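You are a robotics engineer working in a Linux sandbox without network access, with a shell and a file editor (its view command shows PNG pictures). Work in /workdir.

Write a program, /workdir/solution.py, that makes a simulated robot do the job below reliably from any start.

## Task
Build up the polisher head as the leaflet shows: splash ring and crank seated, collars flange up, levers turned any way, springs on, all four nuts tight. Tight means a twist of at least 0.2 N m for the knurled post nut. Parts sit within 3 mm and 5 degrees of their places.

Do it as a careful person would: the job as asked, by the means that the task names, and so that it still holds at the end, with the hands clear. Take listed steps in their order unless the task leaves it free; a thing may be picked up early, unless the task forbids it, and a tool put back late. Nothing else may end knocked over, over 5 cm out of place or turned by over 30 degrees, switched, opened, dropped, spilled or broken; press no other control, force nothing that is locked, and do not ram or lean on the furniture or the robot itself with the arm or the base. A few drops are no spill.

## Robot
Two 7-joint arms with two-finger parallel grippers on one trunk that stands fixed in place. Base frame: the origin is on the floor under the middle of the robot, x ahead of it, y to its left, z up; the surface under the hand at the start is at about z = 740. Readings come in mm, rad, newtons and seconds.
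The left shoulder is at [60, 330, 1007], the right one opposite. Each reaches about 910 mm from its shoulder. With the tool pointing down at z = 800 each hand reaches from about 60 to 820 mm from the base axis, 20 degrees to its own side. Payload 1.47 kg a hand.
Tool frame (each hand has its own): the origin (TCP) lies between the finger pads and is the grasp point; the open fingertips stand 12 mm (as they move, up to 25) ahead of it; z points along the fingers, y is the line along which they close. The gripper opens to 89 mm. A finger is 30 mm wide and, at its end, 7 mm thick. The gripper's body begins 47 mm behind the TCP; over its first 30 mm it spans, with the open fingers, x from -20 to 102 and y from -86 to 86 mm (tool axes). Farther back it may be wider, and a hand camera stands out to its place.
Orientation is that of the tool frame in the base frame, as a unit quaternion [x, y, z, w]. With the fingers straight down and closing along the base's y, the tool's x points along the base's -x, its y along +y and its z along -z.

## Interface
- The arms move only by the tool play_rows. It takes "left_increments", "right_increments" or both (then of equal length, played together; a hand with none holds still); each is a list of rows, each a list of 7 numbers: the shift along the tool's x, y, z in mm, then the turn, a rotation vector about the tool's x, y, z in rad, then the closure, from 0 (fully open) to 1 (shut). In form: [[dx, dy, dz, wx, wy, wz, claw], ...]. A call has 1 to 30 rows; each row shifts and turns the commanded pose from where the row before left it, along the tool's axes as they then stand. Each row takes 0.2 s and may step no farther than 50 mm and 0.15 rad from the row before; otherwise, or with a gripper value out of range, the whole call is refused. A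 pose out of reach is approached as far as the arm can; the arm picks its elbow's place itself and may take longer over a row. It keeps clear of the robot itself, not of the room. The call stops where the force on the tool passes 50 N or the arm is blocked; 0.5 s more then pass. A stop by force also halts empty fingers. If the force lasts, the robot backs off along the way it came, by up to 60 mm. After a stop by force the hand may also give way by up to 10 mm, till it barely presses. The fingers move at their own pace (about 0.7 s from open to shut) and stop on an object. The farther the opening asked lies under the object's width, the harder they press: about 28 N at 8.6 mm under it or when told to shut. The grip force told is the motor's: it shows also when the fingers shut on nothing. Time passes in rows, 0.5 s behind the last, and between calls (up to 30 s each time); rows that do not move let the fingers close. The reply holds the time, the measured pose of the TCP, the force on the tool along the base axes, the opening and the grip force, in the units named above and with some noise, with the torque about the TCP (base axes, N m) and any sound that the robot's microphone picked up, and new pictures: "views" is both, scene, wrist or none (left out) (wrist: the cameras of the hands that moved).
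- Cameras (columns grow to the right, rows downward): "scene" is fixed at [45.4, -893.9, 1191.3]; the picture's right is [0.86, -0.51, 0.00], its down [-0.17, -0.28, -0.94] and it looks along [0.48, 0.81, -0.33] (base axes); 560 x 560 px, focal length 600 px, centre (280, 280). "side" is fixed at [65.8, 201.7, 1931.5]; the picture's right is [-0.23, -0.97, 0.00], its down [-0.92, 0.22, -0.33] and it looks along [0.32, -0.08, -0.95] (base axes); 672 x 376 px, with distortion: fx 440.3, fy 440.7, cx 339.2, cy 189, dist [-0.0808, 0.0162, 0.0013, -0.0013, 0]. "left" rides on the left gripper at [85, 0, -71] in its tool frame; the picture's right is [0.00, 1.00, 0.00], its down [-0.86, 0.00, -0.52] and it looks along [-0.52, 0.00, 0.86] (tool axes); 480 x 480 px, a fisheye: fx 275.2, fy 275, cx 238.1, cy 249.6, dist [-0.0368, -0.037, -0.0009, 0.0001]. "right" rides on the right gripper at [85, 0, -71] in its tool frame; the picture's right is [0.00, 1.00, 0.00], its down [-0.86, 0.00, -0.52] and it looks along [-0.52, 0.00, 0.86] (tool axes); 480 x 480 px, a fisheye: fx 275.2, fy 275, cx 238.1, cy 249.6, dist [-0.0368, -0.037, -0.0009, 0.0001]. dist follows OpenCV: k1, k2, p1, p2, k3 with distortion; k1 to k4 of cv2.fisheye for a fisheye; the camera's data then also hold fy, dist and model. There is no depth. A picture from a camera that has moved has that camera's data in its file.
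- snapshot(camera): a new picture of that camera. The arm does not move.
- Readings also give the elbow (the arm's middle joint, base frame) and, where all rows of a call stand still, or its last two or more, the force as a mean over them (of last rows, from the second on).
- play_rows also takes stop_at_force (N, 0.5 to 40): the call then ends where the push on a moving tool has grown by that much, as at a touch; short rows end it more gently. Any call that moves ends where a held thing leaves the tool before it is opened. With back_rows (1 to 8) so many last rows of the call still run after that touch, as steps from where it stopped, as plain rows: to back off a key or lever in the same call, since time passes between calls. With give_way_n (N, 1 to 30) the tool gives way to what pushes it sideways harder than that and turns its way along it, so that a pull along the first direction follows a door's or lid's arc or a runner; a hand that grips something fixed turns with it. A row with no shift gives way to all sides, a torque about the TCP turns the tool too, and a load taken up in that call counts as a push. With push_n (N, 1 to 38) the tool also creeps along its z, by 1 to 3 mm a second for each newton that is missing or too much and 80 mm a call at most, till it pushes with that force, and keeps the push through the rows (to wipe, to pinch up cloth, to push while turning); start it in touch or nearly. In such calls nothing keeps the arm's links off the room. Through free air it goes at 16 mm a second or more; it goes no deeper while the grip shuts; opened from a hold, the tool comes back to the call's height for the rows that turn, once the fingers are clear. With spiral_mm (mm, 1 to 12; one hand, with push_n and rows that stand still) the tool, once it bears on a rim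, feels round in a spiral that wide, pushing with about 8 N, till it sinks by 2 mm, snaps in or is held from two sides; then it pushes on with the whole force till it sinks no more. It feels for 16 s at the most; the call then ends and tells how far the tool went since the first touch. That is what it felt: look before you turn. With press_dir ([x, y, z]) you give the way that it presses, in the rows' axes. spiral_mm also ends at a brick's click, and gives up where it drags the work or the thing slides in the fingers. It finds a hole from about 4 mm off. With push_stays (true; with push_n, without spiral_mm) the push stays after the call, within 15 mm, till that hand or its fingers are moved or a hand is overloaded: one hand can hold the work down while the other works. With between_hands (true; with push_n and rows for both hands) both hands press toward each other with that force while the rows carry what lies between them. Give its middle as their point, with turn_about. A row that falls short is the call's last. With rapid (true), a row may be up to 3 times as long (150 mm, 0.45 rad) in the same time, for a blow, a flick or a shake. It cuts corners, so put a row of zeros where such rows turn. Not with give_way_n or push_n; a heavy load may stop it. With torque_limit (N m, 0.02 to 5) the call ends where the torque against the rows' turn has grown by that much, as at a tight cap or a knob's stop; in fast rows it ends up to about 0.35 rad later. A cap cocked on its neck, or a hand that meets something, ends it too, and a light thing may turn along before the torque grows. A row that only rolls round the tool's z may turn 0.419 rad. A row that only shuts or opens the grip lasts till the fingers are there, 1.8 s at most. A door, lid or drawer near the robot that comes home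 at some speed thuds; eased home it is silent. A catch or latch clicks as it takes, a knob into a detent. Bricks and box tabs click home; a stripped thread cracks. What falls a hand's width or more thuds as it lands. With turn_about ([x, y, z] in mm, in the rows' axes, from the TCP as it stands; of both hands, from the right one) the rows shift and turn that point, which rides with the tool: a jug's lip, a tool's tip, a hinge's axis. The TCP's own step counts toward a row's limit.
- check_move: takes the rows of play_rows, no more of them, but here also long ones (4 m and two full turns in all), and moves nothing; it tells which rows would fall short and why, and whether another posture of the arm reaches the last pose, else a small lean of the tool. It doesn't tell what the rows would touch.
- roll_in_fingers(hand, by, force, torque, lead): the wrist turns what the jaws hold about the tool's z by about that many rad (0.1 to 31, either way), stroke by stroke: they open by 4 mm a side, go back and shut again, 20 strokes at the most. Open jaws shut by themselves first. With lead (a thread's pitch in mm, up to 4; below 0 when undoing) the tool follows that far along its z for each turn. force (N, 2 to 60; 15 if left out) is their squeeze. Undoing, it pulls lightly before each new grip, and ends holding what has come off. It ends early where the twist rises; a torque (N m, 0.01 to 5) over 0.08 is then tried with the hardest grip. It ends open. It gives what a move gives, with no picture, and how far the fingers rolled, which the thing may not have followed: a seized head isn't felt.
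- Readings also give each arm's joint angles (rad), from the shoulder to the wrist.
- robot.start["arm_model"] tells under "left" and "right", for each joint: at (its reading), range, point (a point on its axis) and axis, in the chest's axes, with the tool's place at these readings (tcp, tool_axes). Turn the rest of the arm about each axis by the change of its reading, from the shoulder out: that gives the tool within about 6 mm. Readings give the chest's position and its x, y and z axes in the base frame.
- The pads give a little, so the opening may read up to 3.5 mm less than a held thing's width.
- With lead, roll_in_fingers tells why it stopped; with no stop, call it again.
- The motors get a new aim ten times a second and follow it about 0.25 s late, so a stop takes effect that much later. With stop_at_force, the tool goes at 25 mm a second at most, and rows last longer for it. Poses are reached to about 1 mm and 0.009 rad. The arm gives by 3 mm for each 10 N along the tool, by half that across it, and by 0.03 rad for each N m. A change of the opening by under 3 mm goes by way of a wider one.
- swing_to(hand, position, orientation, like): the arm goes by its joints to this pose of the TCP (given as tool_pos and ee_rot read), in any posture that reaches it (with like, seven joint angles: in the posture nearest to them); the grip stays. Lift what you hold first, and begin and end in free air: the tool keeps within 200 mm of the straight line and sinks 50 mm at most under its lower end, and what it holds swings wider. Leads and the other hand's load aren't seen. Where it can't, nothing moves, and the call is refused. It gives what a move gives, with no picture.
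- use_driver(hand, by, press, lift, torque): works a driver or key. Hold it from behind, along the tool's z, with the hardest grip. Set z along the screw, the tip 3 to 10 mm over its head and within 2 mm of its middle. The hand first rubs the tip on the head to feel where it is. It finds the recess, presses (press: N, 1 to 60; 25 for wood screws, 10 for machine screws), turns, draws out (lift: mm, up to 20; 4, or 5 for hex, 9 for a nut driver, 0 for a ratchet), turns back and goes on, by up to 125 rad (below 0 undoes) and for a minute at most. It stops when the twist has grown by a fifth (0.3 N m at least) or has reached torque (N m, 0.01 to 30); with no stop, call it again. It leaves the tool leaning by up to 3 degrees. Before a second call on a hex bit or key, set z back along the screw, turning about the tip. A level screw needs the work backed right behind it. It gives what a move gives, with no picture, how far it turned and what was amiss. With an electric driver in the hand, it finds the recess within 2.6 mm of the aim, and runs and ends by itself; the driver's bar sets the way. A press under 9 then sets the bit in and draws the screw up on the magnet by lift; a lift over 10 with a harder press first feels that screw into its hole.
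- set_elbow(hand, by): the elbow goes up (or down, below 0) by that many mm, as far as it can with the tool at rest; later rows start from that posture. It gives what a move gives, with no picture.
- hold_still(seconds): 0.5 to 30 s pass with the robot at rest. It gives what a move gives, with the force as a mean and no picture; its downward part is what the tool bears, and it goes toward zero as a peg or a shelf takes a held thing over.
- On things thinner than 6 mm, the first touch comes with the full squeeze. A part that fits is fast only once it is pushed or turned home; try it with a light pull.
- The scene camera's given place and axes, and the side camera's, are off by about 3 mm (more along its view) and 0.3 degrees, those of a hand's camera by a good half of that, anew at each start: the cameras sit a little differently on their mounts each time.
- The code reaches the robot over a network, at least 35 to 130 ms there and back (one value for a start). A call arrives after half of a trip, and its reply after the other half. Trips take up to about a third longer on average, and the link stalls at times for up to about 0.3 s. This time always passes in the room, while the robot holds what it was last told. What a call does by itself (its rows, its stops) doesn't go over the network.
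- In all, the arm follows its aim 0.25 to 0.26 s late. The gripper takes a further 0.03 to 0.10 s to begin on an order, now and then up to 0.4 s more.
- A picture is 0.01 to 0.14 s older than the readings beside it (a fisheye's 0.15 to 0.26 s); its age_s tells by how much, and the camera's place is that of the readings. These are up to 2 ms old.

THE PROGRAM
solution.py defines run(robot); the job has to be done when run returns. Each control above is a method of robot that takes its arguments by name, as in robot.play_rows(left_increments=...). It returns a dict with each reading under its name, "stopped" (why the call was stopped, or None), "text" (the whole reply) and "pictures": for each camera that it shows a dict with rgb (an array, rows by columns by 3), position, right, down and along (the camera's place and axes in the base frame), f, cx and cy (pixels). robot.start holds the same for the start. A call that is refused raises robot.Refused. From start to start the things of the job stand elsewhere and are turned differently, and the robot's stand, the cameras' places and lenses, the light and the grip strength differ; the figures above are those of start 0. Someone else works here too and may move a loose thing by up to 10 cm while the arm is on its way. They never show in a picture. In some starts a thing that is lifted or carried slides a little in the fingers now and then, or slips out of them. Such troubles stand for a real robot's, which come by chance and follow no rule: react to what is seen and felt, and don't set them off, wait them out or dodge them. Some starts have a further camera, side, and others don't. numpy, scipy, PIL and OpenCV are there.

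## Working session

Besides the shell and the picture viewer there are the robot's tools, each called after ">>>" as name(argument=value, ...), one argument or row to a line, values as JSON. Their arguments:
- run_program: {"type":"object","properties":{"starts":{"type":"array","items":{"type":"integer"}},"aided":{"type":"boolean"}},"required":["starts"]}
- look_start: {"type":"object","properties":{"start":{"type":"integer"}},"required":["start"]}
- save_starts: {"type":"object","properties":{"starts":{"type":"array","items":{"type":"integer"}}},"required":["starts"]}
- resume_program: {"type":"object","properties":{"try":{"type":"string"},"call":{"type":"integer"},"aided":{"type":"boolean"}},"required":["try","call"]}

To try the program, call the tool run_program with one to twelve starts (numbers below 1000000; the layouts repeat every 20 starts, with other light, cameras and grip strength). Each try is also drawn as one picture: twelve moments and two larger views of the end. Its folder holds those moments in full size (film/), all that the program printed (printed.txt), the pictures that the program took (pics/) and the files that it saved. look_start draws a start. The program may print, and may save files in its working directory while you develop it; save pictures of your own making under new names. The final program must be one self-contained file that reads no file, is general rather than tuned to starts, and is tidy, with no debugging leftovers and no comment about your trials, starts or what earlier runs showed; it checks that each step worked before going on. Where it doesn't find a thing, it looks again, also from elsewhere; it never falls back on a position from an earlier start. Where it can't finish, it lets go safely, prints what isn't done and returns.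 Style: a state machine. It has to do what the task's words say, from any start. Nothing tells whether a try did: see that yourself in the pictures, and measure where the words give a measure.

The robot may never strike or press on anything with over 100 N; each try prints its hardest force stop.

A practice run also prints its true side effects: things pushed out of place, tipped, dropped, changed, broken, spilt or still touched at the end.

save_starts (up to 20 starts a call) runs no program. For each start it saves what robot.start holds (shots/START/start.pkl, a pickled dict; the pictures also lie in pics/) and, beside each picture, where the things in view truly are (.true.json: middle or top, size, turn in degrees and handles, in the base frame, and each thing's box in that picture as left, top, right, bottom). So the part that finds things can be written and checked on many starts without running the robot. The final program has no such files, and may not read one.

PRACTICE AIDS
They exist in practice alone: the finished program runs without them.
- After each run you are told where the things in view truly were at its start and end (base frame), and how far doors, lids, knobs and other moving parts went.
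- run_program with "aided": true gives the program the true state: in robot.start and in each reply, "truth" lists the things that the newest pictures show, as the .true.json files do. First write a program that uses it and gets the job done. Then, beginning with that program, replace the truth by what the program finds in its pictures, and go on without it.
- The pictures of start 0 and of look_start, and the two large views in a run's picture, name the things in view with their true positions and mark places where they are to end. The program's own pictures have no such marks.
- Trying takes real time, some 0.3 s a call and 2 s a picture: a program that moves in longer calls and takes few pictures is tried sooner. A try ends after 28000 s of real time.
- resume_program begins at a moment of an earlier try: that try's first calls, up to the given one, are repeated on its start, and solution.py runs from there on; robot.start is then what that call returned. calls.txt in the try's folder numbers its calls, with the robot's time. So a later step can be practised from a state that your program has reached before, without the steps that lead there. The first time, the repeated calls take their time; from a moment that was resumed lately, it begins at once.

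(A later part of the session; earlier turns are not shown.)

```bash
cd /workdir; cat src/e_bench.py src/f_arm.py
```

```text
# ---------------------------------------------------------------- what is on the bench

def middle_of(kind):
    return (kind.skin[0].min(0) + kind.skin[0].max(0)) / 2


def places_on(pose, offsets):
    return [pose.apply([x, y, 0])[:2] for x, y in offsets]


class Bench:
    """The fixtures, the loose parts and the parts already in place."""

    def __init__(self, plate, strip, leaflet, outline):
        self.plate, self.strip, self.leaflet, self.outline = plate, strip, leaflet, outline
        self.loose, self.placed = [], []

    @property
    def posts(self):
        return places_on(self.plate, itertools.product((-POST_OFFSET, POST_OFFSET), repeat=2))

    @property
    def pegs(self):
        return places_on(self.strip, [(0, y) for y in PEG_OFFSETS]) if self.strip else []

    def seats(self, kind):
        """The places of this kind that are still empty."""
        centres = self.posts if kind.count == 4 else [self.plate.p[:2]]
        return [Pose([*centre, kind.seat], self.plate.R) for centre in centres
                if not any(part.kind is kind and flat_distance(part.pose.p, centre) < 20 for part in self.placed)]

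    def on_plate(self, part):
        return np.abs(self.plate.local(part.points.mean(0))[:2]).max() < PLATE_HALF

    def by_leaflet(self, point):
        if self.leaflet is None:
            return False
        behind, aside, _ = self.leaflet.local(point)
        return behind > -45 and abs(aside) < LEAFLET_HALF + 20

    def nooks(self):
        """Poses of a hand from which it sees down along the sides of the plate and the foot of the leaflet."""
        poses = [self.plate @ facing_down([0, 0, 190], yaw) @ Pose([50, 0, 0]) for yaw in (0, 90, 180, 270)]
        return poses + [self.leaflet @ facing_down([-50, y, 190], 180) for y in (-140, 0, 140) if self.leaflet]

    def supports(self, point):
        """The heights on which a part near this point may rest."""
        if self.strip and np.all(np.abs(self.strip.local(point)[:2]) < np.add(STRIP_HALF, 20)):
            return [BENCH, STRIP_TOP]
        return [BENCH]

    def fixture_points(self):
        clouds = [self.plate.apply(block(PLATE_HALF + 2, PLATE_HALF + 2, BENCH - PLATE_TOP, 0, 6.0)),
                  self.plate.apply(lathe([(0, BOSS_TOP - PLATE_TOP), (BOSS_RADIUS, BOSS_TOP - PLATE_TOP)], 6.0)[0]),
                  pin(7, BOSS_TOP, STUB_TOP, self.plate.p[:2])]
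        clouds += [pin(POST_RADIUS, PLATE_TOP, POST_TIP, post) for post in self.posts]
        clouds += [pin(PEG_RADIUS, STRIP_TOP, PEG_TOP, peg) for peg in self.pegs]
        if self.strip:
            clouds.append(self.strip.apply(block(*STRIP_HALF, BENCH - STRIP_TOP, 0, 4.0)))
        if self.leaflet:
            half, slope, back = LEAFLET_HALF + 8, [LEAFLET_DEPTH, 0, LEAFLET_HEIGHT], [LEAFLET_DEPTH, 0, 0]
            clouds.append(self.leaflet.apply(sheet([-8, -half, 0], slope, [0, 2 * half, 0], 7.0)))
            sides = [sheet([-8, y, 0], back, [0, 0, LEAFLET_HEIGHT], 7.0) for y in (-half, half)]
            clouds += [self.leaflet.apply(p[p[:, 2] * LEAFLET_DEPTH < (p[:, 0] + 8) * LEAFLET_HEIGHT]) for p in sides]
        return np.concatenate(clouds)

    def obstacles(self, without=None):
        """Points on everything but one part."""
        parts = [part.points[::2] for part in self.loose + self.placed if part is not without]
        return np.concatenate([self.fixture_points(), *parts])

    def room_for(self, part):
        """How far a part, seen from above, is from everything else."""
        return float(cKDTree(self.obstacles(part)[:, :2]).query(part.points[:, :2])[0].min())

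    def free_spots(self, part):
        """Points on the mat with room for this part, and how much room each has to spare."""
        spots = sheet([*self.outline.min(0)[:2], BENCH], *np.diag(np.ptp(self.outline, axis=0))[:2], 15.0)
        sides = ConvexHull(self.outline[:, :2]).equations
        inside = -(spots[:, :2] @ sides[:, :2].T + sides[:, 2]).max(1)
        room = np.minimum(cKDTree(self.obstacles(part)[:, :2]).query(spots[:, :2])[0], inside)
        spare = room - np.linalg.norm(part.kind.skin[0][:, :2] - middle_of(part.kind)[:2], axis=1).max()
        return spots[spare > 15], spare[spare > 15]

    # Finding the loose parts.

    def mat_in(self, view):
        """The pixels that show the mat or what is on it."""
        return view.mask_of([np.concatenate([self.outline, self.outline - UP])])

    def searchable(self, view, pegs=True):
        """For each colour, the pixels where it can only belong to a loose part beside the plate."""
        known = [body for part in self.placed if part.kind is not RING for body in part.bodies]
        known.append(self.plate.apply(box_corners(PLATE_HALF - 3, PLATE_HALF - 3, 0, 1)))
        if self.leaflet:
            wedge = [(x, y, z) for y in (-LEAFLET_HALF - 8, LEAFLET_HALF + 8) for x, z in (
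                (-5, 0), (LEAFLET_DEPTH + 30, 0), (LEAFLET_DEPTH + 30, LEAFLET_HEIGHT + 60))]
            known.append(self.leaflet.apply(wedge))
        coloured = ~grown(~self.mat_in(view) | view.mask_of(known), 3)
        steel = [self.plate.apply(box_corners(PLATE_HALF + 2, PLATE_HALF + 2, BENCH - PLATE_TOP, 0))]
        steel += [drum_corners(POST_RADIUS + 1, PLATE_TOP, POST_TIP, post) for post in self.posts]
        steel += [drum_corners(PEG_RADIUS + 1, STRIP_TOP, PEG_TOP, peg) for peg in self.pegs if pegs]
        return {"blue": coloured, "brass": coloured.copy(), "grey": coloured & ~view.mask_of(steel, 2)}

    def update(self, view, held=None):
        """Checks the known parts against a view, forgets those that are gone and adds new ones."""
        free = self.searchable(view)

        def explain(part, margin=3):
            cover = view.mask_of(part.bodies, margin)
            for mask in free.values():
                mask &= ~cover

        if held:
            explain(held, 12)
        for part in sorted(self.loose, key=lambda part: np.linalg.norm(part.pose.p - view.pose.p)):
            if steepness(view, part.pose.p) > 0.55 and not self.confirm(part, view, free[part.kind.colour]):
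                self.loose.remove(part)
            else:
                explain(part)
        for colour, mask in free.items():
            for _ in range(2):
                new = [part for blob in blobs(view, colour, mask) if (part := self.recognise(view, colour, mask, blob))]
                for part in new:
                    self.add(part)
                    explain(part)
                if not new:
                    break

    def forget(self, view):
        """Drops what is known of the parts that this view shows well, so that they are judged anew."""
        self.loose = [part for part in self.loose if steepness(view, part.pose.p) < 0.7
                      or lookup(view.clear, view.project(part.points)).min() < 0.5]

    def confirm(self, part, view, mask):
        """Measures a known part again; False if the view shows that it is not there."""
        matcher = Matcher(part.kind, view, view.evidence(part.kind.colour, mask), part.pose.p)
        judged, agreement = matcher.agreement(part.pose)
        if judged < 0.7 or (agreement > 0.2 and matcher.range > max(part.seen_from, 200)):
            return True
        pose, _ = refine([matcher], part.pose, [2, 2, 0, 0, 0, 4 * (part.kind.keyed or part.pose.tilt > 45)], rounds=10)
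        if matcher.agreement(pose)[1] < 0.2:
            return matcher.range > 1.5 * part.seen_from and agreement > -0.6
        part.inspected &= flat_distance(pose.p, part.pose.p) < 6
        part.pose, part.seen_from = pose, matcher.range
        return True

    def recognise(self, view, colour, mask, blob):
        """The part that best explains a blob of this colour; None if none does or too little of it is in view."""
        pixel, point, area = blob
        evidence, best = view.evidence(colour, mask), (None, 0.0)
        for kind in KINDS:
            matcher = Matcher(kind, view, evidence, point)
            if kind.colour != colour or not 0.2 < area / (np.pi * kind.radius ** 2 * (1 + kind.keyed)) < 3.5:
                continue
            pose, score = identify([matcher], pixel, self.supports(point))
            judged, agreement = matcher.agreement(pose)
            if agreement > 0.35 and score > best[1]:
                best = (Part(kind, pose, matcher.range) if judged > 0.7 else None, score)
        return best[0]

    def inspect(self, part, views):
        """Finds from two views what a part is and how it lies; None if they do not both show one."""
        colour, middle = part.kind.colour, part.points.mean(0)
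        self.loose = [other for other in self.loose if other is not part and not twins(other, part)]
        if part.kind is RING:
            return self.keep(self.find_ring(views, middle, 70.0), part)
        others = [body for other in self.loose for body in other.bodies]
        masks = [self.searchable(view, pegs=False)[colour] & ~view.mask_of(others, 1) for view in views]
        near = [blob for blob in blobs(views[0], colour, masks[0]) if flat_distance(blob[1], middle) < 35]
        if not near:
            return None
        weights = [area * np.exp(-(flat_distance(point, middle) / 22) ** 2) for _, point, area in near]
        pixel = np.average([blob[0] for blob in near], 0, weights)
        best = (None, 0.0)
        for kind in KINDS:
            if kind.colour != colour or kind is RING:
                continue
            matchers = [Matcher(kind, view, view.evidence(colour, mask), middle) for view, mask in zip(views, masks)]
            pose, score = identify(matchers, pixel, self.supports(middle))
            if kind is NUT and pose.R[:, 2] @ part.pose.R[:, 2] < -0.5:   # both of its ends look alike
                pose = turned_over(kind, pose)
            found = Part(kind, self.settled(kind, pose), matchers[0].range, True)
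            agreement = min(matcher.agreement(pose)[1] for matcher in matchers)
            if score > best[1] and agreement > 0.4 and found.points[:, 2].min() > BENCH - 4:
                best = (found, score)
        return self.keep(best[0], part)

    def keep(self, found, known):
        """Adds a part that was found, if one was, with the record of the part that it stands for."""
        if found:
            self.loose.append(found)
            if known:
                found.failures, found.bad_grips = known.failures, known.bad_grips
        return found

    def find_ring(self, views, near, reach):
        """The ring, if the views show it within reach of a point."""
        matchers = [Matcher(RING, view, view.evidence("dark", self.mat_in(view)), near) for view in views]
        pose = locate_ring(matchers, near, reach)
        if min(agreement for judged, agreement in (m.agreement(pose) for m in matchers) if judged > 0.2) < 0.3:
            return None
        return Part(RING, self.settled(RING, pose), matchers[0].range, True)

    def find_on_plate(self, kind, views, bare):
        """The part of this kind that has fallen on the plate, or None; a grey one shows against the bare views."""
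        if kind is RING:
            return self.find_ring(views, self.plate.p, PLATE_HALF + RING.radius)
        known = [body for part in self.placed if part.kind is not RING for body in part.bodies]
        if kind.colour == "grey":
            landmarks = self.plate.apply(circle(PLATE_HALF, 0, 3)[0])
            shown = [view.changes(before, landmarks) for view, before in zip(views, bare)]
        else:
            shown = [view.evidence(kind.colour) for view in views]
        shown = [evidence * ~view.mask_of(known, 2) for view, evidence in zip(views, shown)]
        side = 2 * PLATE_HALF
        grid = self.plate.apply(sheet([-PLATE_HALF, -PLATE_HALF, 17], [side, 0, 0], [0, side, 0], 3.0))
        cover = np.mean([lookup(cv2.GaussianBlur(np.maximum(evidence, 0), (0, 0), 7), view.project(grid))
                         for view, evidence in zip(views, shown)], 0)
        if cover.max() < 0.45:
            return None
        if kind.colour == "grey":
            shown = [0.5 * np.minimum(evidence, 0.3) for evidence in shown]   # shadows are changes too
        matchers = [Matcher(kind, view, evidence, self.plate.p) for view, evidence in zip(views, shown)]
        pose = locate(matchers, grid[cover > 0.85 * cover.max()])
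        pose = pose.shifted(max(PLATE_TOP + 2 - Part(kind, pose).points[:, 2].min(), 0) * UP)
        return Part(kind, turned_over(kind, pose) if kind in (SPRING, NUT) and pose.tilt > 90 else pose, 0.0, True)

    def settled(self, kind, pose, drop=4.0):
        """The pose with what is known of how parts rest: on a support, and square if nearly so."""
        for roll, pitch in kind.rests[:1] if kind is LEVER else kind.rests:
            rest = turn("y", pitch) @ turn("x", roll)
            if angle_between(pose.R[2], rest[2]) < {RING: 2, LEVER: 5}.get(kind, 20):
                pose = Pose(pose.p, tipped(pose.R @ rest[2], UP) @ pose.R)
        lowest = pose.apply(kind.skin[0])[:, 2].min()
        support = min(self.supports(pose.p), key=lambda z: abs(z - lowest))
        return pose.shifted((support - lowest) * UP) if abs(support - lowest) < drop else pose

    def add(self, new):
        """Adds a part; of two that are in the same place, the one seen from nearer is kept."""
        known = [part for part in self.loose if twins(part, new)]
        if all(part.seen_from > new.seen_from for part in known):
            self.loose = [part for part in self.loose if part not in known] + [new]


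def twins(a, b):
    """Whether two parts are so close that they must be one."""
    apart = flat_distance(a.points.mean(0), b.points.mean(0))
    return a.kind.colour == b.kind.colour and apart < 0.6 * (a.kind.radius + b.kind.radius)


def steepness(view, point):
    """The sine of the camera's elevation over a point."""
    return float(unit(view.pose.p - point)[2])


def blobs(view, colour, mask):
    """Pixel, place and area (mm², as the camera faces it) of each patch of a colour."""
    shown = view.evidence(colour, mask) > 0.2
    shown = cv2.morphologyEx(np.uint8(shown), cv2.MORPH_OPEN, np.ones((2, 2), np.uint8)) > 0
    count, labels = cv2.connectedComponents(np.uint8(grown(shown, 2)))
    found = []
    for label in range(1, count):
        rows, columns = np.nonzero(shown & (labels == label))
        pixel = np.array([columns.mean(), rows.mean()])
        point = view.point_at(pixel, BENCH + 15)
        area = len(rows) * (np.linalg.norm(point - view.pose.p) / view.focal[0]) ** 2
        if area > 60 and steepness(view, point) > 0.55:
            found.append((pixel, point, area))
    return found


# ---------------------------------------------------------------- the arms

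PARKING = {"left": (330, 560, 1025), "right": (330, -520, 1025)}
MAX_DRIFT = 1.3


class Trouble(Exception):
    """A step did not work."""


def facing_down(position, yaw):
    return Pose(position, turn("z", yaw) @ DOWN)


def lean_and_yaw(R):
    """Splits a tool's rotation into a lean from straight down (rotation vector) and a yaw."""
    lean = tipped(-UP, R[:, 2])
    return Rotation.from_matrix(lean).as_rotvec(), heading((lean.T @ R @ DOWN)[:, 0])


class Arm:
    """One arm with its gripper and camera.

    The wrist's swing is the tool's yaw counted from where the camera faces the arm's own shoulder;
    the last joint covers it from about 0 to 360 degrees and cannot go round.
    """

    OPEN, REACH, NEAREST, ACROSS, WRIST_LIMIT = 89.0, 636.0, 210.0, 67.0, 2.6

    def __init__(self, robot, name):
        self.robot, self.name, self.side = robot, name, 1 if name == "left" else -1
        start = robot.start
        chest = Pose(start["chest position"], np.transpose(start["chest axes"]))
        self.shoulder = chest.apply(start["arm_model"][name]["point"][0])
        self.easy = np.array([440.0, 180.0 * self.side, 0.0])   # a place over which it moves freely
        self.claw, self.mount_error = 0.0, np.zeros(3)
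        self.read(start)

    def read(self, reply):
        self.reply = reply
        self.pose = Pose(reply[self.name + "_tool_pos"], Rotation.from_quat(reply[self.name + "_ee_rot"]).as_matrix())
        self.gap = reply[self.name + "_finger_gap"]
        self.shoulder_turn, *_, self.wrist = reply[self.name + "_joint angles"]

    def view(self):
        """The picture of the last reply."""
        return View(self.reply["pictures"][self.name], self.pose, self.gap, self.mount_error)

    # Where the arm can go.

    def swing(self, pose):
        swing = self.side * (lean_and_yaw(pose.R)[1] - heading(pose.p - self.shoulder)) % 360
        if pose is self.pose:
            swing += 360 * round((np.degrees(self.wrist) + 180 - swing) / 360)
        return swing

    def swung(self, position, swing):
        """The pose straight down over a point with this swing."""
        return facing_down(position, heading(np.subtract(position, self.shoulder)) + self.side * swing)

    def stretch(self, pose):
        """How far the arm has to reach for a pose, as a share of what it can."""
        flange, along = pose.backed(247).p - self.shoulder, pose.R[:, 2]
        return np.linalg.norm(flange - 76 * unit(flange - (flange @ along) * along)) / self.REACH

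    def in_range(self, pose, limit=1.0):
        """Whether a pose is not too far, too near the shoulder or across the body; a limit under 1 adds a margin."""
        flange, margin = pose.backed(247).p - self.shoulder, 1 - limit
        return (self.stretch(pose) < limit and np.hypot(*flange[:2]) > self.NEAREST + 200 * margin
                and -self.side * heading(flange) < self.ACROSS - 60 * margin)

    def reaches(self, pose):
        return self.in_range(pose) and 20 < self.swing(pose) < 340

    def within_reach(self, pose):
        """The pose, drawn toward the shoulder or away from it if need be."""
        inward = unit((self.shoulder - pose.p) * [1, 1, 0])
        shifted = (pose.shifted(by * inward) for by in sorted(range(-200, 200, 4), key=abs))
        return next(filter(self.in_range, shifted), pose)

    def path(self, start, goal, step=40.0, angle=0.14):
        """Poses from start to goal, no more than a step (mm) and an angle (rad) apart."""
        (lean0, _), (lean1, _) = lean_and_yaw(start.R), lean_and_yaw(goal.R)
        swing0, swing1 = self.swing(start), self.swing(goal)
        if abs(wrap(swing1 - swing0)) < 15:
            swing1 = swing0 + wrap(swing1 - swing0)

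        def at(t):
            level = self.swung(start.p + t * (goal.p - start.p), swing0 + t * (swing1 - swing0))
            return Pose(level.p, Rotation.from_rotvec(lean0 + t * (lean1 - lean0)).as_matrix() @ level.R)

        probes = Rotation.from_matrix([at(t).R for t in np.linspace(0, 1, 13)])
        turning = 12 * (probes[:-1].inv() * probes[1:]).magnitude().max()
        count = int(max(np.linalg.norm(goal.p - start.p) / step, turning / angle)) + 1
        return [at(t) for t in np.linspace(0, 1, count + 1)[1:]]

    def rows(self, waypoints, step=40.0, angle=0.14):
        """The rows that lead through the waypoints, with a pause at each."""
        rows, last = [], self.pose
        for waypoint in waypoints:
            for pose in self.path(last, waypoint, step, angle):
                move = last.inverse() @ pose
                rows.append([*move.p.tolist(), *Rotation.from_matrix(move.R).as_rotvec().tolist(), self.claw])
                last = pose
            rows.append(self.still())
            last = waypoint
        return rows

    def can_follow(self, waypoints):
        rows = [row for row in self.rows(waypoints, 400.0, 1.2) if any(row[:6])]
        try:
            reply = self.robot.check_move(**{self.name + "_increments": rows})
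        except self.robot.Refused:
            return False
        return self.name + " hand would fall short" not in reply["text"]

    def drift(self):
        """How far (rad) the first joint is turned away from the hand; it creeps toward its end as the arm works."""
        return self.shoulder_turn + self.side * np.radians(heading(self.pose.p - self.shoulder))

    # Moving.

    def straighten(self):
        """Brings the elbow back over the line from the shoulder to the wrist; the tool may lean inward."""
        pose = self.pose
        lean, bearing = np.radians([angle_between(pose.R[:, 2], -UP), heading(pose.backed(247).p - self.shoulder)])
        wrist = np.radians(self.swing(pose) - 180) - lean
        like = np.array([-self.side * bearing, -0.2, 0.0, 2.3, 0.7 * lean, 1.3 + 0.5 * lean, wrist])
        if abs(self.shoulder_turn - like[0]) > MAX_DRIFT / 2:
            with contextlib.suppress(self.robot.Refused):
                self.read(self.robot.swing_to(hand=self.name, position=pose.p.tolist(), like=like.tolist(),
                                              orientation=Rotation.from_matrix(pose.R).as_quat().tolist()))

    def parking(self):
        return self.swung(PARKING[self.name], np.clip(self.swing(self.pose), 30, 330))

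    def reach_across(self, pose):
        """Goes from the parking place to a level pose that points toward the other arm."""
        self.move(Pose([pose.p[0], 300 * self.side, pose.p[2]], pose.R))
        self.straighten()
        self.move(pose)

    def still(self):
        return [0.0] * 6 + [self.claw]

    def play(self, rows, look=False, **options):
        """Plays any number of rows; returns why they were stopped, or None."""
        calls = [rows[i:i + 30] for i in range(0, len(rows), 30)]
        for call in calls:
            views = "wrist" if look and call is calls[-1] else "none"
            self.read(self.robot.play_rows(**{self.name + "_increments": call}, views=views, **options))
            if self.reply["stopped"]:
                return self.reply["stopped"]
            if "out of reach" in self.reply["text"]:
                return "out of reach"
        return None

    def move(self, *waypoints, look=False, step=40.0):
        """Goes through free air; with look, returns the view from the last waypoint."""
        stopped = self.play(self.rows(waypoints, step) + [self.still()] * look, look)
        if stopped or np.linalg.norm(self.pose.p - waypoints[-1].p) > 12:
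            raise Trouble(f"the {self.name} hand did not get to its aim: {stopped}")
        return self.view() if look else None

    def home_in(self, goal, tolerance=0.6):
        """Corrects small errors by shifts alone, since turns bring new ones."""
        for _ in range(4):
            if flat_distance(self.pose.p, goal.p) < tolerance:
                break
            self.move(Pose(goal.p, self.pose.R))

    def feel(self, goal, force=6.0, step=3.0):
        """Goes slowly to the goal; True if a touch ends the move."""
        return bool(self.play(self.rows([goal], step)[:-1], stop_at_force=force))

    def set_gap(self, gap):
        """Sets the opening that the next rows ask for."""
        self.claw = float(np.clip(1 - gap / self.OPEN, 0, 1))

    def grip(self, gap):
        self.set_gap(gap)
        self.play([self.still()])

    def roll(self, angle, advance=0.0, **options):
        """Rolls about the tool's z (rad) while going this far along it; returns why it was stopped, or None."""
        count = int(abs(angle) / 0.41) + 1
        return self.play([[0.0, 0.0, advance / count, 0.0, 0.0, angle / count, self.claw]] * count, **options)

    def roll_room(self, direction):
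        """How far (rad) the wrist can still roll clockwise (1) or counter-clockwise (-1)."""
        return max(self.WRIST_LIMIT + direction * self.side * self.wrist, 0.0)


def gripper_boxes(gap):
    """Lower and upper corners of boxes round the gripper (tool frame); all but the fingers have a margin."""
    half, tip = gap / 2, fingertip(gap)
    knuckle_y, knuckle_z = np.interp(gap, [8, 40, 89], [56, 70, 86]), np.interp(gap, [8, 40, 89], [-40, -47, -66])
    boxes = [((-30, -60, -90), (30, 60, -42)), ((-46, -60, -160), (46, 60, -90)), ((-52, -52, -300), (52, 52, -160)),
             ((66, -24, -104), (116, 24, -56)), ((20, -21, -140), (100, 21, -84)), ((-66, -26, -126), (-30, 26, -72))]
    for x, y0, y1, z0, z1 in ((15, half, half + 7.5, tip - 42, tip),
                              (9.5, half, half + 14.2, tip - 52, tip - 11),
                              (18, half + 3, half + 36, -90, tip - 44),
                              (20, half + 3, knuckle_y + 5, -90, knuckle_z + 12)):
        boxes += [((-x, y0, z0), (x, y1, z1)), ((-x, -y1, z0), (x, -y0, z1))]
    return np.array(boxes, float)


def clearance(tool, boxes, obstacles=np.zeros((0, 3)), floor=BENCH):
    """The least distance from boxes that ride on the tool to the floor and to obstacle points within 30 mm."""
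    centres, halves = boxes.mean(1), np.ptp(boxes, axis=1) / 2
    room = float((tool.apply(centres)[:, 2] - halves @ np.abs(tool.R[2])).min()) - floor
    points = tool.local(obstacles[obstacles[:, 2] > floor + room - 30])
    points = points[np.all((points > boxes[:, 0].min(0) - 30) & (points < boxes[:, 1].max(0) + 30), 1)]
    if len(points):
        beyond = np.maximum(np.abs(points[:, None] - centres) - halves, 0)
        room = min(room, float(np.sqrt(dot(beyond, beyond).min())))
    return room
```

```bash
cd /workdir; cat src/g_plan.py
```

```text
# ---------------------------------------------------------------- planning a pick and place

LOOSE_TOP = BENCH + 36           # no loose part reaches higher, wherever it is moved
MIN_ROOM = 1.0                   # between the gripper and anything but the part
MAX_LEAN = 56.0                  # of the tool from straight down
UPTURNED = 135.0                 # a part that is tilted more is turned over between the hands
MAX_CHECKS = 10                  # of moves with the robot, in one search
RING_WALL = 86.3                 # the radius at which the fingers close on the ring's wall
MEETING = (420.0, 0.0, 1000.0)   # where one hand gives a part to the other
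CAMERA = (85.0, 0.0, -71.0)      # in the tool's frame


@dataclass
class Grip:
    pose: Pose           # of the tool in the part's frame
    width: float
    square: bool         # along the part's axis, so that it can be seated
    cost: float = 0.0


@dataclass
class Plan:
    arm: Arm
    grip: Grip
    opening: float
    goal: Pose           # of the part
    seats: bool          # the goal is the part's place on the head, not a spot on the mat
    taker: "Plan" = None      # how the other hand takes the part over at the goal, which is then in mid-air


def square_grips(kind):
    """Grips on the top of a part, along its axis."""
    above, yaws = fingertip(kind.width) - kind.depth, range(0, 360, 15)
    if kind is RING:
        return [Grip(Pose(R=turn("z", yaw)) @ Pose([0, y, above], DOWN), kind.width, True)
                for yaw in yaws for y in (-RING_WALL, RING_WALL)]
    if kind is LEVER:
        return [Grip(facing_down([0, 0, above + higher], yaw + askew), kind.width, True, abs(askew) / 10 + higher)
                for yaw in (0, 180) for askew in (0, -20, 20) for higher in (0, 4)]
    # The crank's turn is seen best when its pin lies in line with the camera.
    return [Grip(facing_down([0, 0, above], yaw), kind.width, True, 6 * kind.keyed * abs(np.sin(np.radians(yaw))))
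            for yaw in yaws]


def pinches(part):
    """Middle, closing line, width and cost of each way in which two pads can squeeze a part."""
    kind, middle = part.kind, Pose([0, 0, -part.kind.height / 2])
    sections = {LEVER: [(middle, 24.0), (HANDLE @ Pose([0, 0, 39]), 14.5)],
                COLLAR: [(Pose([0, 0, -2]), 32.0), (Pose([0, 0, -20]), 26.6)]}.get(kind, [(middle, kind.width)])
    for section, width in sections:
        section = part.pose @ section
        level = unit(np.cross(section.R[:, 2], [1e-6, 0, 1]))
        for across in Rotation.from_rotvec(np.outer(range(0, 360, 9), section.R[:, 2]), degrees=True).apply(level):
            yield section.p, across, width, 0.0
    for side in (-1, 1):
        yield (part.pose @ middle).p + kind.radius / 3 * UP, side * part.pose.R[:, 2], kind.height, 6.0


def pinch_grips(part, along=-UP):
    """Grips from above that meet the part at one pinch only; those nearest to a direction in its frame first."""
    points, inverse, found = part.points[::2], part.pose.inverse(), []
    pitches = [turn("y", pitch) for pitch in (0, -11, 11, -23, 23, -37, 37, -50, 50)]
    for middle, across, width, cost in pinches(part):
        sideways, tip = unit(np.cross(UP, across)), fingertip(width)
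        for R in np.stack([sideways, across, np.cross(sideways, across)], 1) @ pitches:
            if angle_between(R[:, 2], -UP) > MAX_LEAN:
                continue
            x, y, z = ((points - middle) @ R).T
            extra = cost + angle_between(inverse.R @ R[:, 2], along) / 3
            for aside, depth in itertools.product((0, -9, 9), (3.5, 5.6, 9, 13)):
                between = (np.abs(x - aside) < 16) & (z < depth + 1)
                if np.abs(y[between]).max() < width / 2 + 0.8 and z[between].min() > depth - 60:
                    tool = Pose(middle + R @ [aside, 0, depth - tip], R)
                    found.append(Grip(inverse @ tool, width, False, extra + abs(aside) / 3 + abs(depth - 9) / 2))
    return sorted(found, key=lambda grip: grip.cost)


def release_gap(grip, opening):
    return opening if grip.square else grip.width + 8


def hover_over(tool, gap):
    """Where the hand waits and looks before it goes down to this pose."""
    hover = tool.backed(25)
    lowest = min(hover.apply(box_corners(15, gap / 2 + 8, 0, fingertip(gap)))[:, 2])
    top = LOOSE_TOP + (PLATE_TOP + 6 - BENCH) * (tool.p[2] > PLATE_TOP + 15)
    return hover.backed(max(top + 6 - lowest, 0) / -tool.R[2, 2])


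def alike(R1, R2):
    """Whether two rotations are within about 25 degrees."""
    return np.trace(R1.T @ R2) > 2.8


def entry_height(kind):
    """The height of a part's top face when it hangs just over what it goes onto."""
    return {RING: STUB_TOP, CRANK: STUB_TOP}.get(kind, POST_TIP) + kind.height + 12


def hides(obstacles, eye, part):
    """Whether anything stands between the camera and the part."""
    sight = part.pose.p - eye
    share = (obstacles - eye) @ sight / (sight @ sight)
    off = np.linalg.norm(obstacles - eye - share[:, None] * sight, axis=1)
    return bool(np.any((share > 0) & (share < 0.97) & (off < min(part.kind.radius, 20) * share)))


class Planner:
    """Finds an arm, a grip and a goal for one part."""

    def __init__(self, bench, arms, part, use):
        """use(arm) gets the other arm out of that arm's way."""
        self.bench, self.arms, self.part, self.use = bench, arms, part, use
        self.obstacles = bench.obstacles(part)
        self.checks, self.failed = 0, []

    def plan(self):
        """Straight to a seat if that can be done, else to a spot on the mat from where it can; None if neither."""
        part, kind, plan = self.part, self.part.kind, None
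        if part.pose.tilt < {RING: 50, LEVER: 90}.get(kind, 30):
            square = self.picks(square_grips(kind))
            plan = self.search(square, self.to_seat) or self.search(square, self.to_mat)
        elif part.pose.tilt > UPTURNED and kind not in (RING, NUT):
            plan = self.search(self.picks([grip for grip in pinch_grips(part, UP) if grip.cost < 15]), self.handover)
        if plan or kind is RING:
            return plan
        grips = pinch_grips(part)
        for tilt in (max(part.pose.tilt - 45, 45), 200):   # first those that bring it nearer to upright
            plan = plan or self.search(self.picks(grip for grip in grips if self.tilt_after(grip) < tilt), self.to_mat)
        return plan

    def search(self, picks, method):
        """The first plan that the method makes of a pick; picks like one that has failed are skipped."""
        self.checks, self.failed = 0, []
        for arm, grip, opening in picks:
            if self.checks >= MAX_CHECKS:
                break
            if not any(other is arm and alike(R, grip.pose.R) for other, R in self.failed):
                if plan := method(arm, grip, opening):
                    return plan
        return None

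    def check(self, arm, grip, opening, waypoints=()):
        """Asks the robot whether the arm can pick the part up and go on through the waypoints."""
        self.checks += 1
        self.use(arm)
        tool = self.part.pose @ grip.pose
        works = arm.can_follow([hover_over(tool, opening), tool, arm.within_reach(tool.shifted(120 * UP)), *waypoints])
        self.failed += [] if works else [(arm, grip.pose.R)]
        return works

    def ways(self, grips, part):
        """Cost, arm, grip and opening of each way to pick a part up without touching anything else."""
        near = self.obstacles[np.linalg.norm(self.obstacles - part.pose.p, axis=1) < 400]
        floor = PLATE_TOP + 3 if self.bench.on_plate(part) else BENCH
        for grip in grips:
            tool = part.pose @ grip.pose
            if angle_between(tool.R[:, 2], -UP) > MAX_LEAN:
                continue
            if clearance(tool, gripper_boxes(grip.width + 5), near, floor) < MIN_ROOM:
                continue
            arms = [arm for arm in self.arms if arm.reaches(tool) and arm.reaches(tool.backed(45))]
            for slack in (13.0, 8.0, 5.0) if arms else ():
                opening = grip.width + slack
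                boxes, hover = gripper_boxes(opening), hover_over(tool, opening)
                way_out = tool, tool.backed(12), hover, hover.shifted(40 * UP)
                if all(clearance(pose, boxes, near, floor) >= MIN_ROOM for pose in way_out):
                    room = min(clearance(pose, boxes, near, BENCH - 10) for pose in (tool, hover))
                    cost = grip.cost + max(7 - room, 0) + (13 - slack) / 2 + 4 * hides(near, hover.apply(CAMERA), part)
                    cost += sum(8 for R in part.bad_grips if alike(R, tool.R))
                    yield from ((cost + self.effort(arm, arm.pose, tool), arm, grip, opening) for arm in arms)
                    break

    def picks(self, grips):
        """Arm, grip and opening of the first ways that are found, best first."""
        return [way[1:] for way in sorted(itertools.islice(self.ways(grips, self.part), 100), key=lambda way: way[0])]

    @staticmethod
    def effort(arm, start, goal):
        """Grows with the wrist's turn and toward the ends of the arm's range."""
        swing, across = arm.swing(goal), -arm.side * heading(goal.p - arm.shoulder)
        return (abs(swing - arm.swing(start)) / 90 + max(abs(swing - 180) - 130, 0) / 20
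                + 50 * max(arm.stretch(goal) - 0.9, 0) + max(across - 58, 0) / 2)

    def to_seat(self, arm, grip, opening):
        return self.first_workable(arm, grip, opening, self.seat_places(arm, grip), True)

    def to_mat(self, arm, grip, opening):
        return self.first_workable(arm, grip, opening, self.mat_places(arm, grip), False)

    def first_workable(self, arm, grip, opening, goals, seats):
        """A plan for the first goal with room for the gripper, if the robot confirms the move."""
        boxes = gripper_boxes(release_gap(grip, opening))
        for goal in goals:
            there = goal @ grip.pose
            over = there.shifted((entry_height(self.part.kind) - goal.p[2] if seats else 60) * UP)
            rooms = (clearance(pose, boxes, self.obstacles) for pose in (there, over, there.shifted(15 * UP)))
            if arm.reaches(there) and arm.reaches(over) and all(room >= MIN_ROOM for room in rooms):
                if self.check(arm, grip, opening, [over, there, there.backed(45)]):
                    return Plan(arm, grip, opening, goal, seats)
                break
        return None

    def handover(self, arm, grip, opening):
        """The hands meet level, with the part's top toward the other hand."""
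        other = next(other for other in self.arms if other is not arm)
        layers = np.outer((-1, 1), grip.width / 2 + np.array([0, 7, 14])).flat
        fingers = grip.pose.apply(np.concatenate(
            [sheet([-15, y, fingertip(grip.width)], [30, 0, 0], [0, 0, -40], 4.0) for y in layers]))
        takes = [take for take in self.takes
                 if clearance(take.pose, gripper_boxes(take.width + 10), fingers, floor=-1000.0) > 5]
        goals = [Pose(MEETING, turn("x", 90 * arm.side) @ turn("z", roll)) for roll in range(0, 360, 30)]

        def strain(option):
            goal, take = option
            swings = arm.swing(goal @ grip.pose), other.swing(goal @ take.pose)
            return max(abs(swing - 210) for swing in swings) + 20 * take.cost

        if not takes or not self.check(arm, grip, opening):
            return None
        goal, take = min(itertools.product(goals, takes), key=strain)
        return Plan(arm, grip, opening, goal, False, Plan(other, take, take.width + 16, goal, False))

    def takes(self):
        """Grips on the part's top with which it can be stood on the mat."""
        grips = pinch_grips(Part(self.part.kind, Pose()))
        return [grip for grip in grips if grip.cost < 5 and self.tilt_after(grip) < 45]

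    def seat_places(self, arm, grip):
        """The empty seats within reach, those that the other arm cannot serve first, each at the best turns."""
        kind, start = self.part.kind, self.part.pose @ grip.pose
        seats = [seat for seat in self.bench.seats(kind) if grip.square and serves(arm, seat)]
        for seat in sorted(seats, key=lambda seat: (sum(serves(a, seat) for a in self.arms), -seat.p[0])):
            goals = [seat @ Pose(R=turn("z", yaw)) for yaw in ([0] if kind is CRANK else range(0, 360, 15))]
            goals.sort(key=lambda goal: self.effort(arm, start, goal @ grip.pose) + self.awkwardness(goal, grip))
            yield from goals

    def awkwardness(self, goal, grip):
        """The ring is best held halfway between two posts; a lever's handle is least in the way over the plate."""
        if self.part.kind is RING:
            return 4 * abs(np.sin(np.radians(2 * heading(self.bench.plate.local((goal @ grip.pose).p)))))
        if self.part.kind is LEVER:
            return abs(wrap(goal.yaw - heading(self.bench.plate.p - goal.p))) / 10
        return 0.0

    def mat_places(self, arm, grip):
        """Free spots from where an arm can go on to a seat, with the part as near to upright as the grip allows."""
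        stance, start = self.stance(grip), self.part.pose @ grip.pose
        spots = (spot for spot in self.spots if serves(arm, Pose(spot), 0.97))
        for spot in itertools.islice(spots, 10 if stance else 0):
            goals = [Pose(spot, turn("z", yaw)) @ stance for yaw in range(0, 360, 20)]
            goals = sorted((goal for goal in goals if arm.reaches(goal @ grip.pose)),
                           key=lambda goal: self.effort(arm, start, goal @ grip.pose))
            if abs(stance.tilt - 90) < 45 and self.part.failures < 2:
                goals = filter(self.can_be_stood_up, goals)
            yield from goals

    def can_be_stood_up(self, pose):
        """Whether the part, laid on its side at this pose, can be stood up with a grip that leans toward its top."""
        leaning = Pose(pose.p, tipped(UP, -UP - pose.R[:, 2]))
        if self.checks >= MAX_CHECKS or not any(arm.in_range(leaning, 0.85) for arm in self.arms):
            return False
        self.checks += 0.3
        part = Part(self.part.kind, self.bench.settled(self.part.kind, pose, 10.0))
        return any(self.ways((grip for grip in pinch_grips(part)[:300] if self.tilt_after(grip) < 45), part))

    def tilt_after(self, grip):
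        """How far from upright the part is when it is set down from this grip."""
        stance = self.stance(grip)
        return stance.tilt if stance else np.inf

    def spots(self):
        """Free spots, well apart, that an arm with an empty seat in easy reach can serve, best first."""
        seats = self.bench.seats(self.part.kind)
        helpers = [arm for arm in self.arms if any(serves(arm, seat, 0.93) for seat in seats)] or self.arms
        spots, spare = self.bench.free_spots(self.part)
        behind = spots[:, 0] > self.bench.plate.p[0] + 100
        costs = np.linalg.norm(spots - self.part.pose.p, axis=1) / 6 - np.minimum(spare, 50) + 60 * behind
        chosen = []
        for spot in spots[np.argsort(costs)]:
            apart = all(flat_distance(spot, other) > 40 for other in chosen)
            if apart and any(serves(arm, Pose(spot), 0.95) for arm in helpers):
                chosen.append(spot)
        return chosen

    def stance(self, grip):
        """The pose, over a spot, in which the part is let go: as near to standing as the hand can get it, or None."""
        kind, boxes = self.part.kind, gripper_boxes(grip.width + 8)
        axis = unit(np.cross(grip.pose.R[:, 2], 1e-3 * grip.pose.R[:, 0] - UP))
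        leans = [0] if grip.square else [0, 12, 24, 34, 90, 106, 180]
        pitches = [kind.rests[0][1]] + [0, -12] * (kind is LEVER and not grip.square)
        options = []
        for lean, pitch in itertools.product(leans, pitches):
            R = turn("y", pitch) @ Rotation.from_rotvec(axis * lean, degrees=True).as_matrix()
            pose = Pose([*(-R @ middle_of(kind))[:2], -(kind.skin[0] @ R[2]).min()], R)
            tool = pose @ grip.pose
            fall = max(MIN_ROOM + 0.5 - clearance(tool, boxes, floor=0.0), 0)
            if fall < 5 and angle_between(tool.R[:, 2], -UP) < MAX_LEAN:
                options.append((lean / 5 + abs(pitch - pitches[0]) / 5 + fall, pose.shifted(fall * UP)))
        return min(options, key=lambda option: option[0])[1] if options else None


def serves(arm, place, limit=1.0):
    """Whether the arm can work straight down at a place, and over it."""
    return arm.in_range(facing_down([*place.p[:2], POST_TIP + 70], 0), limit)
```

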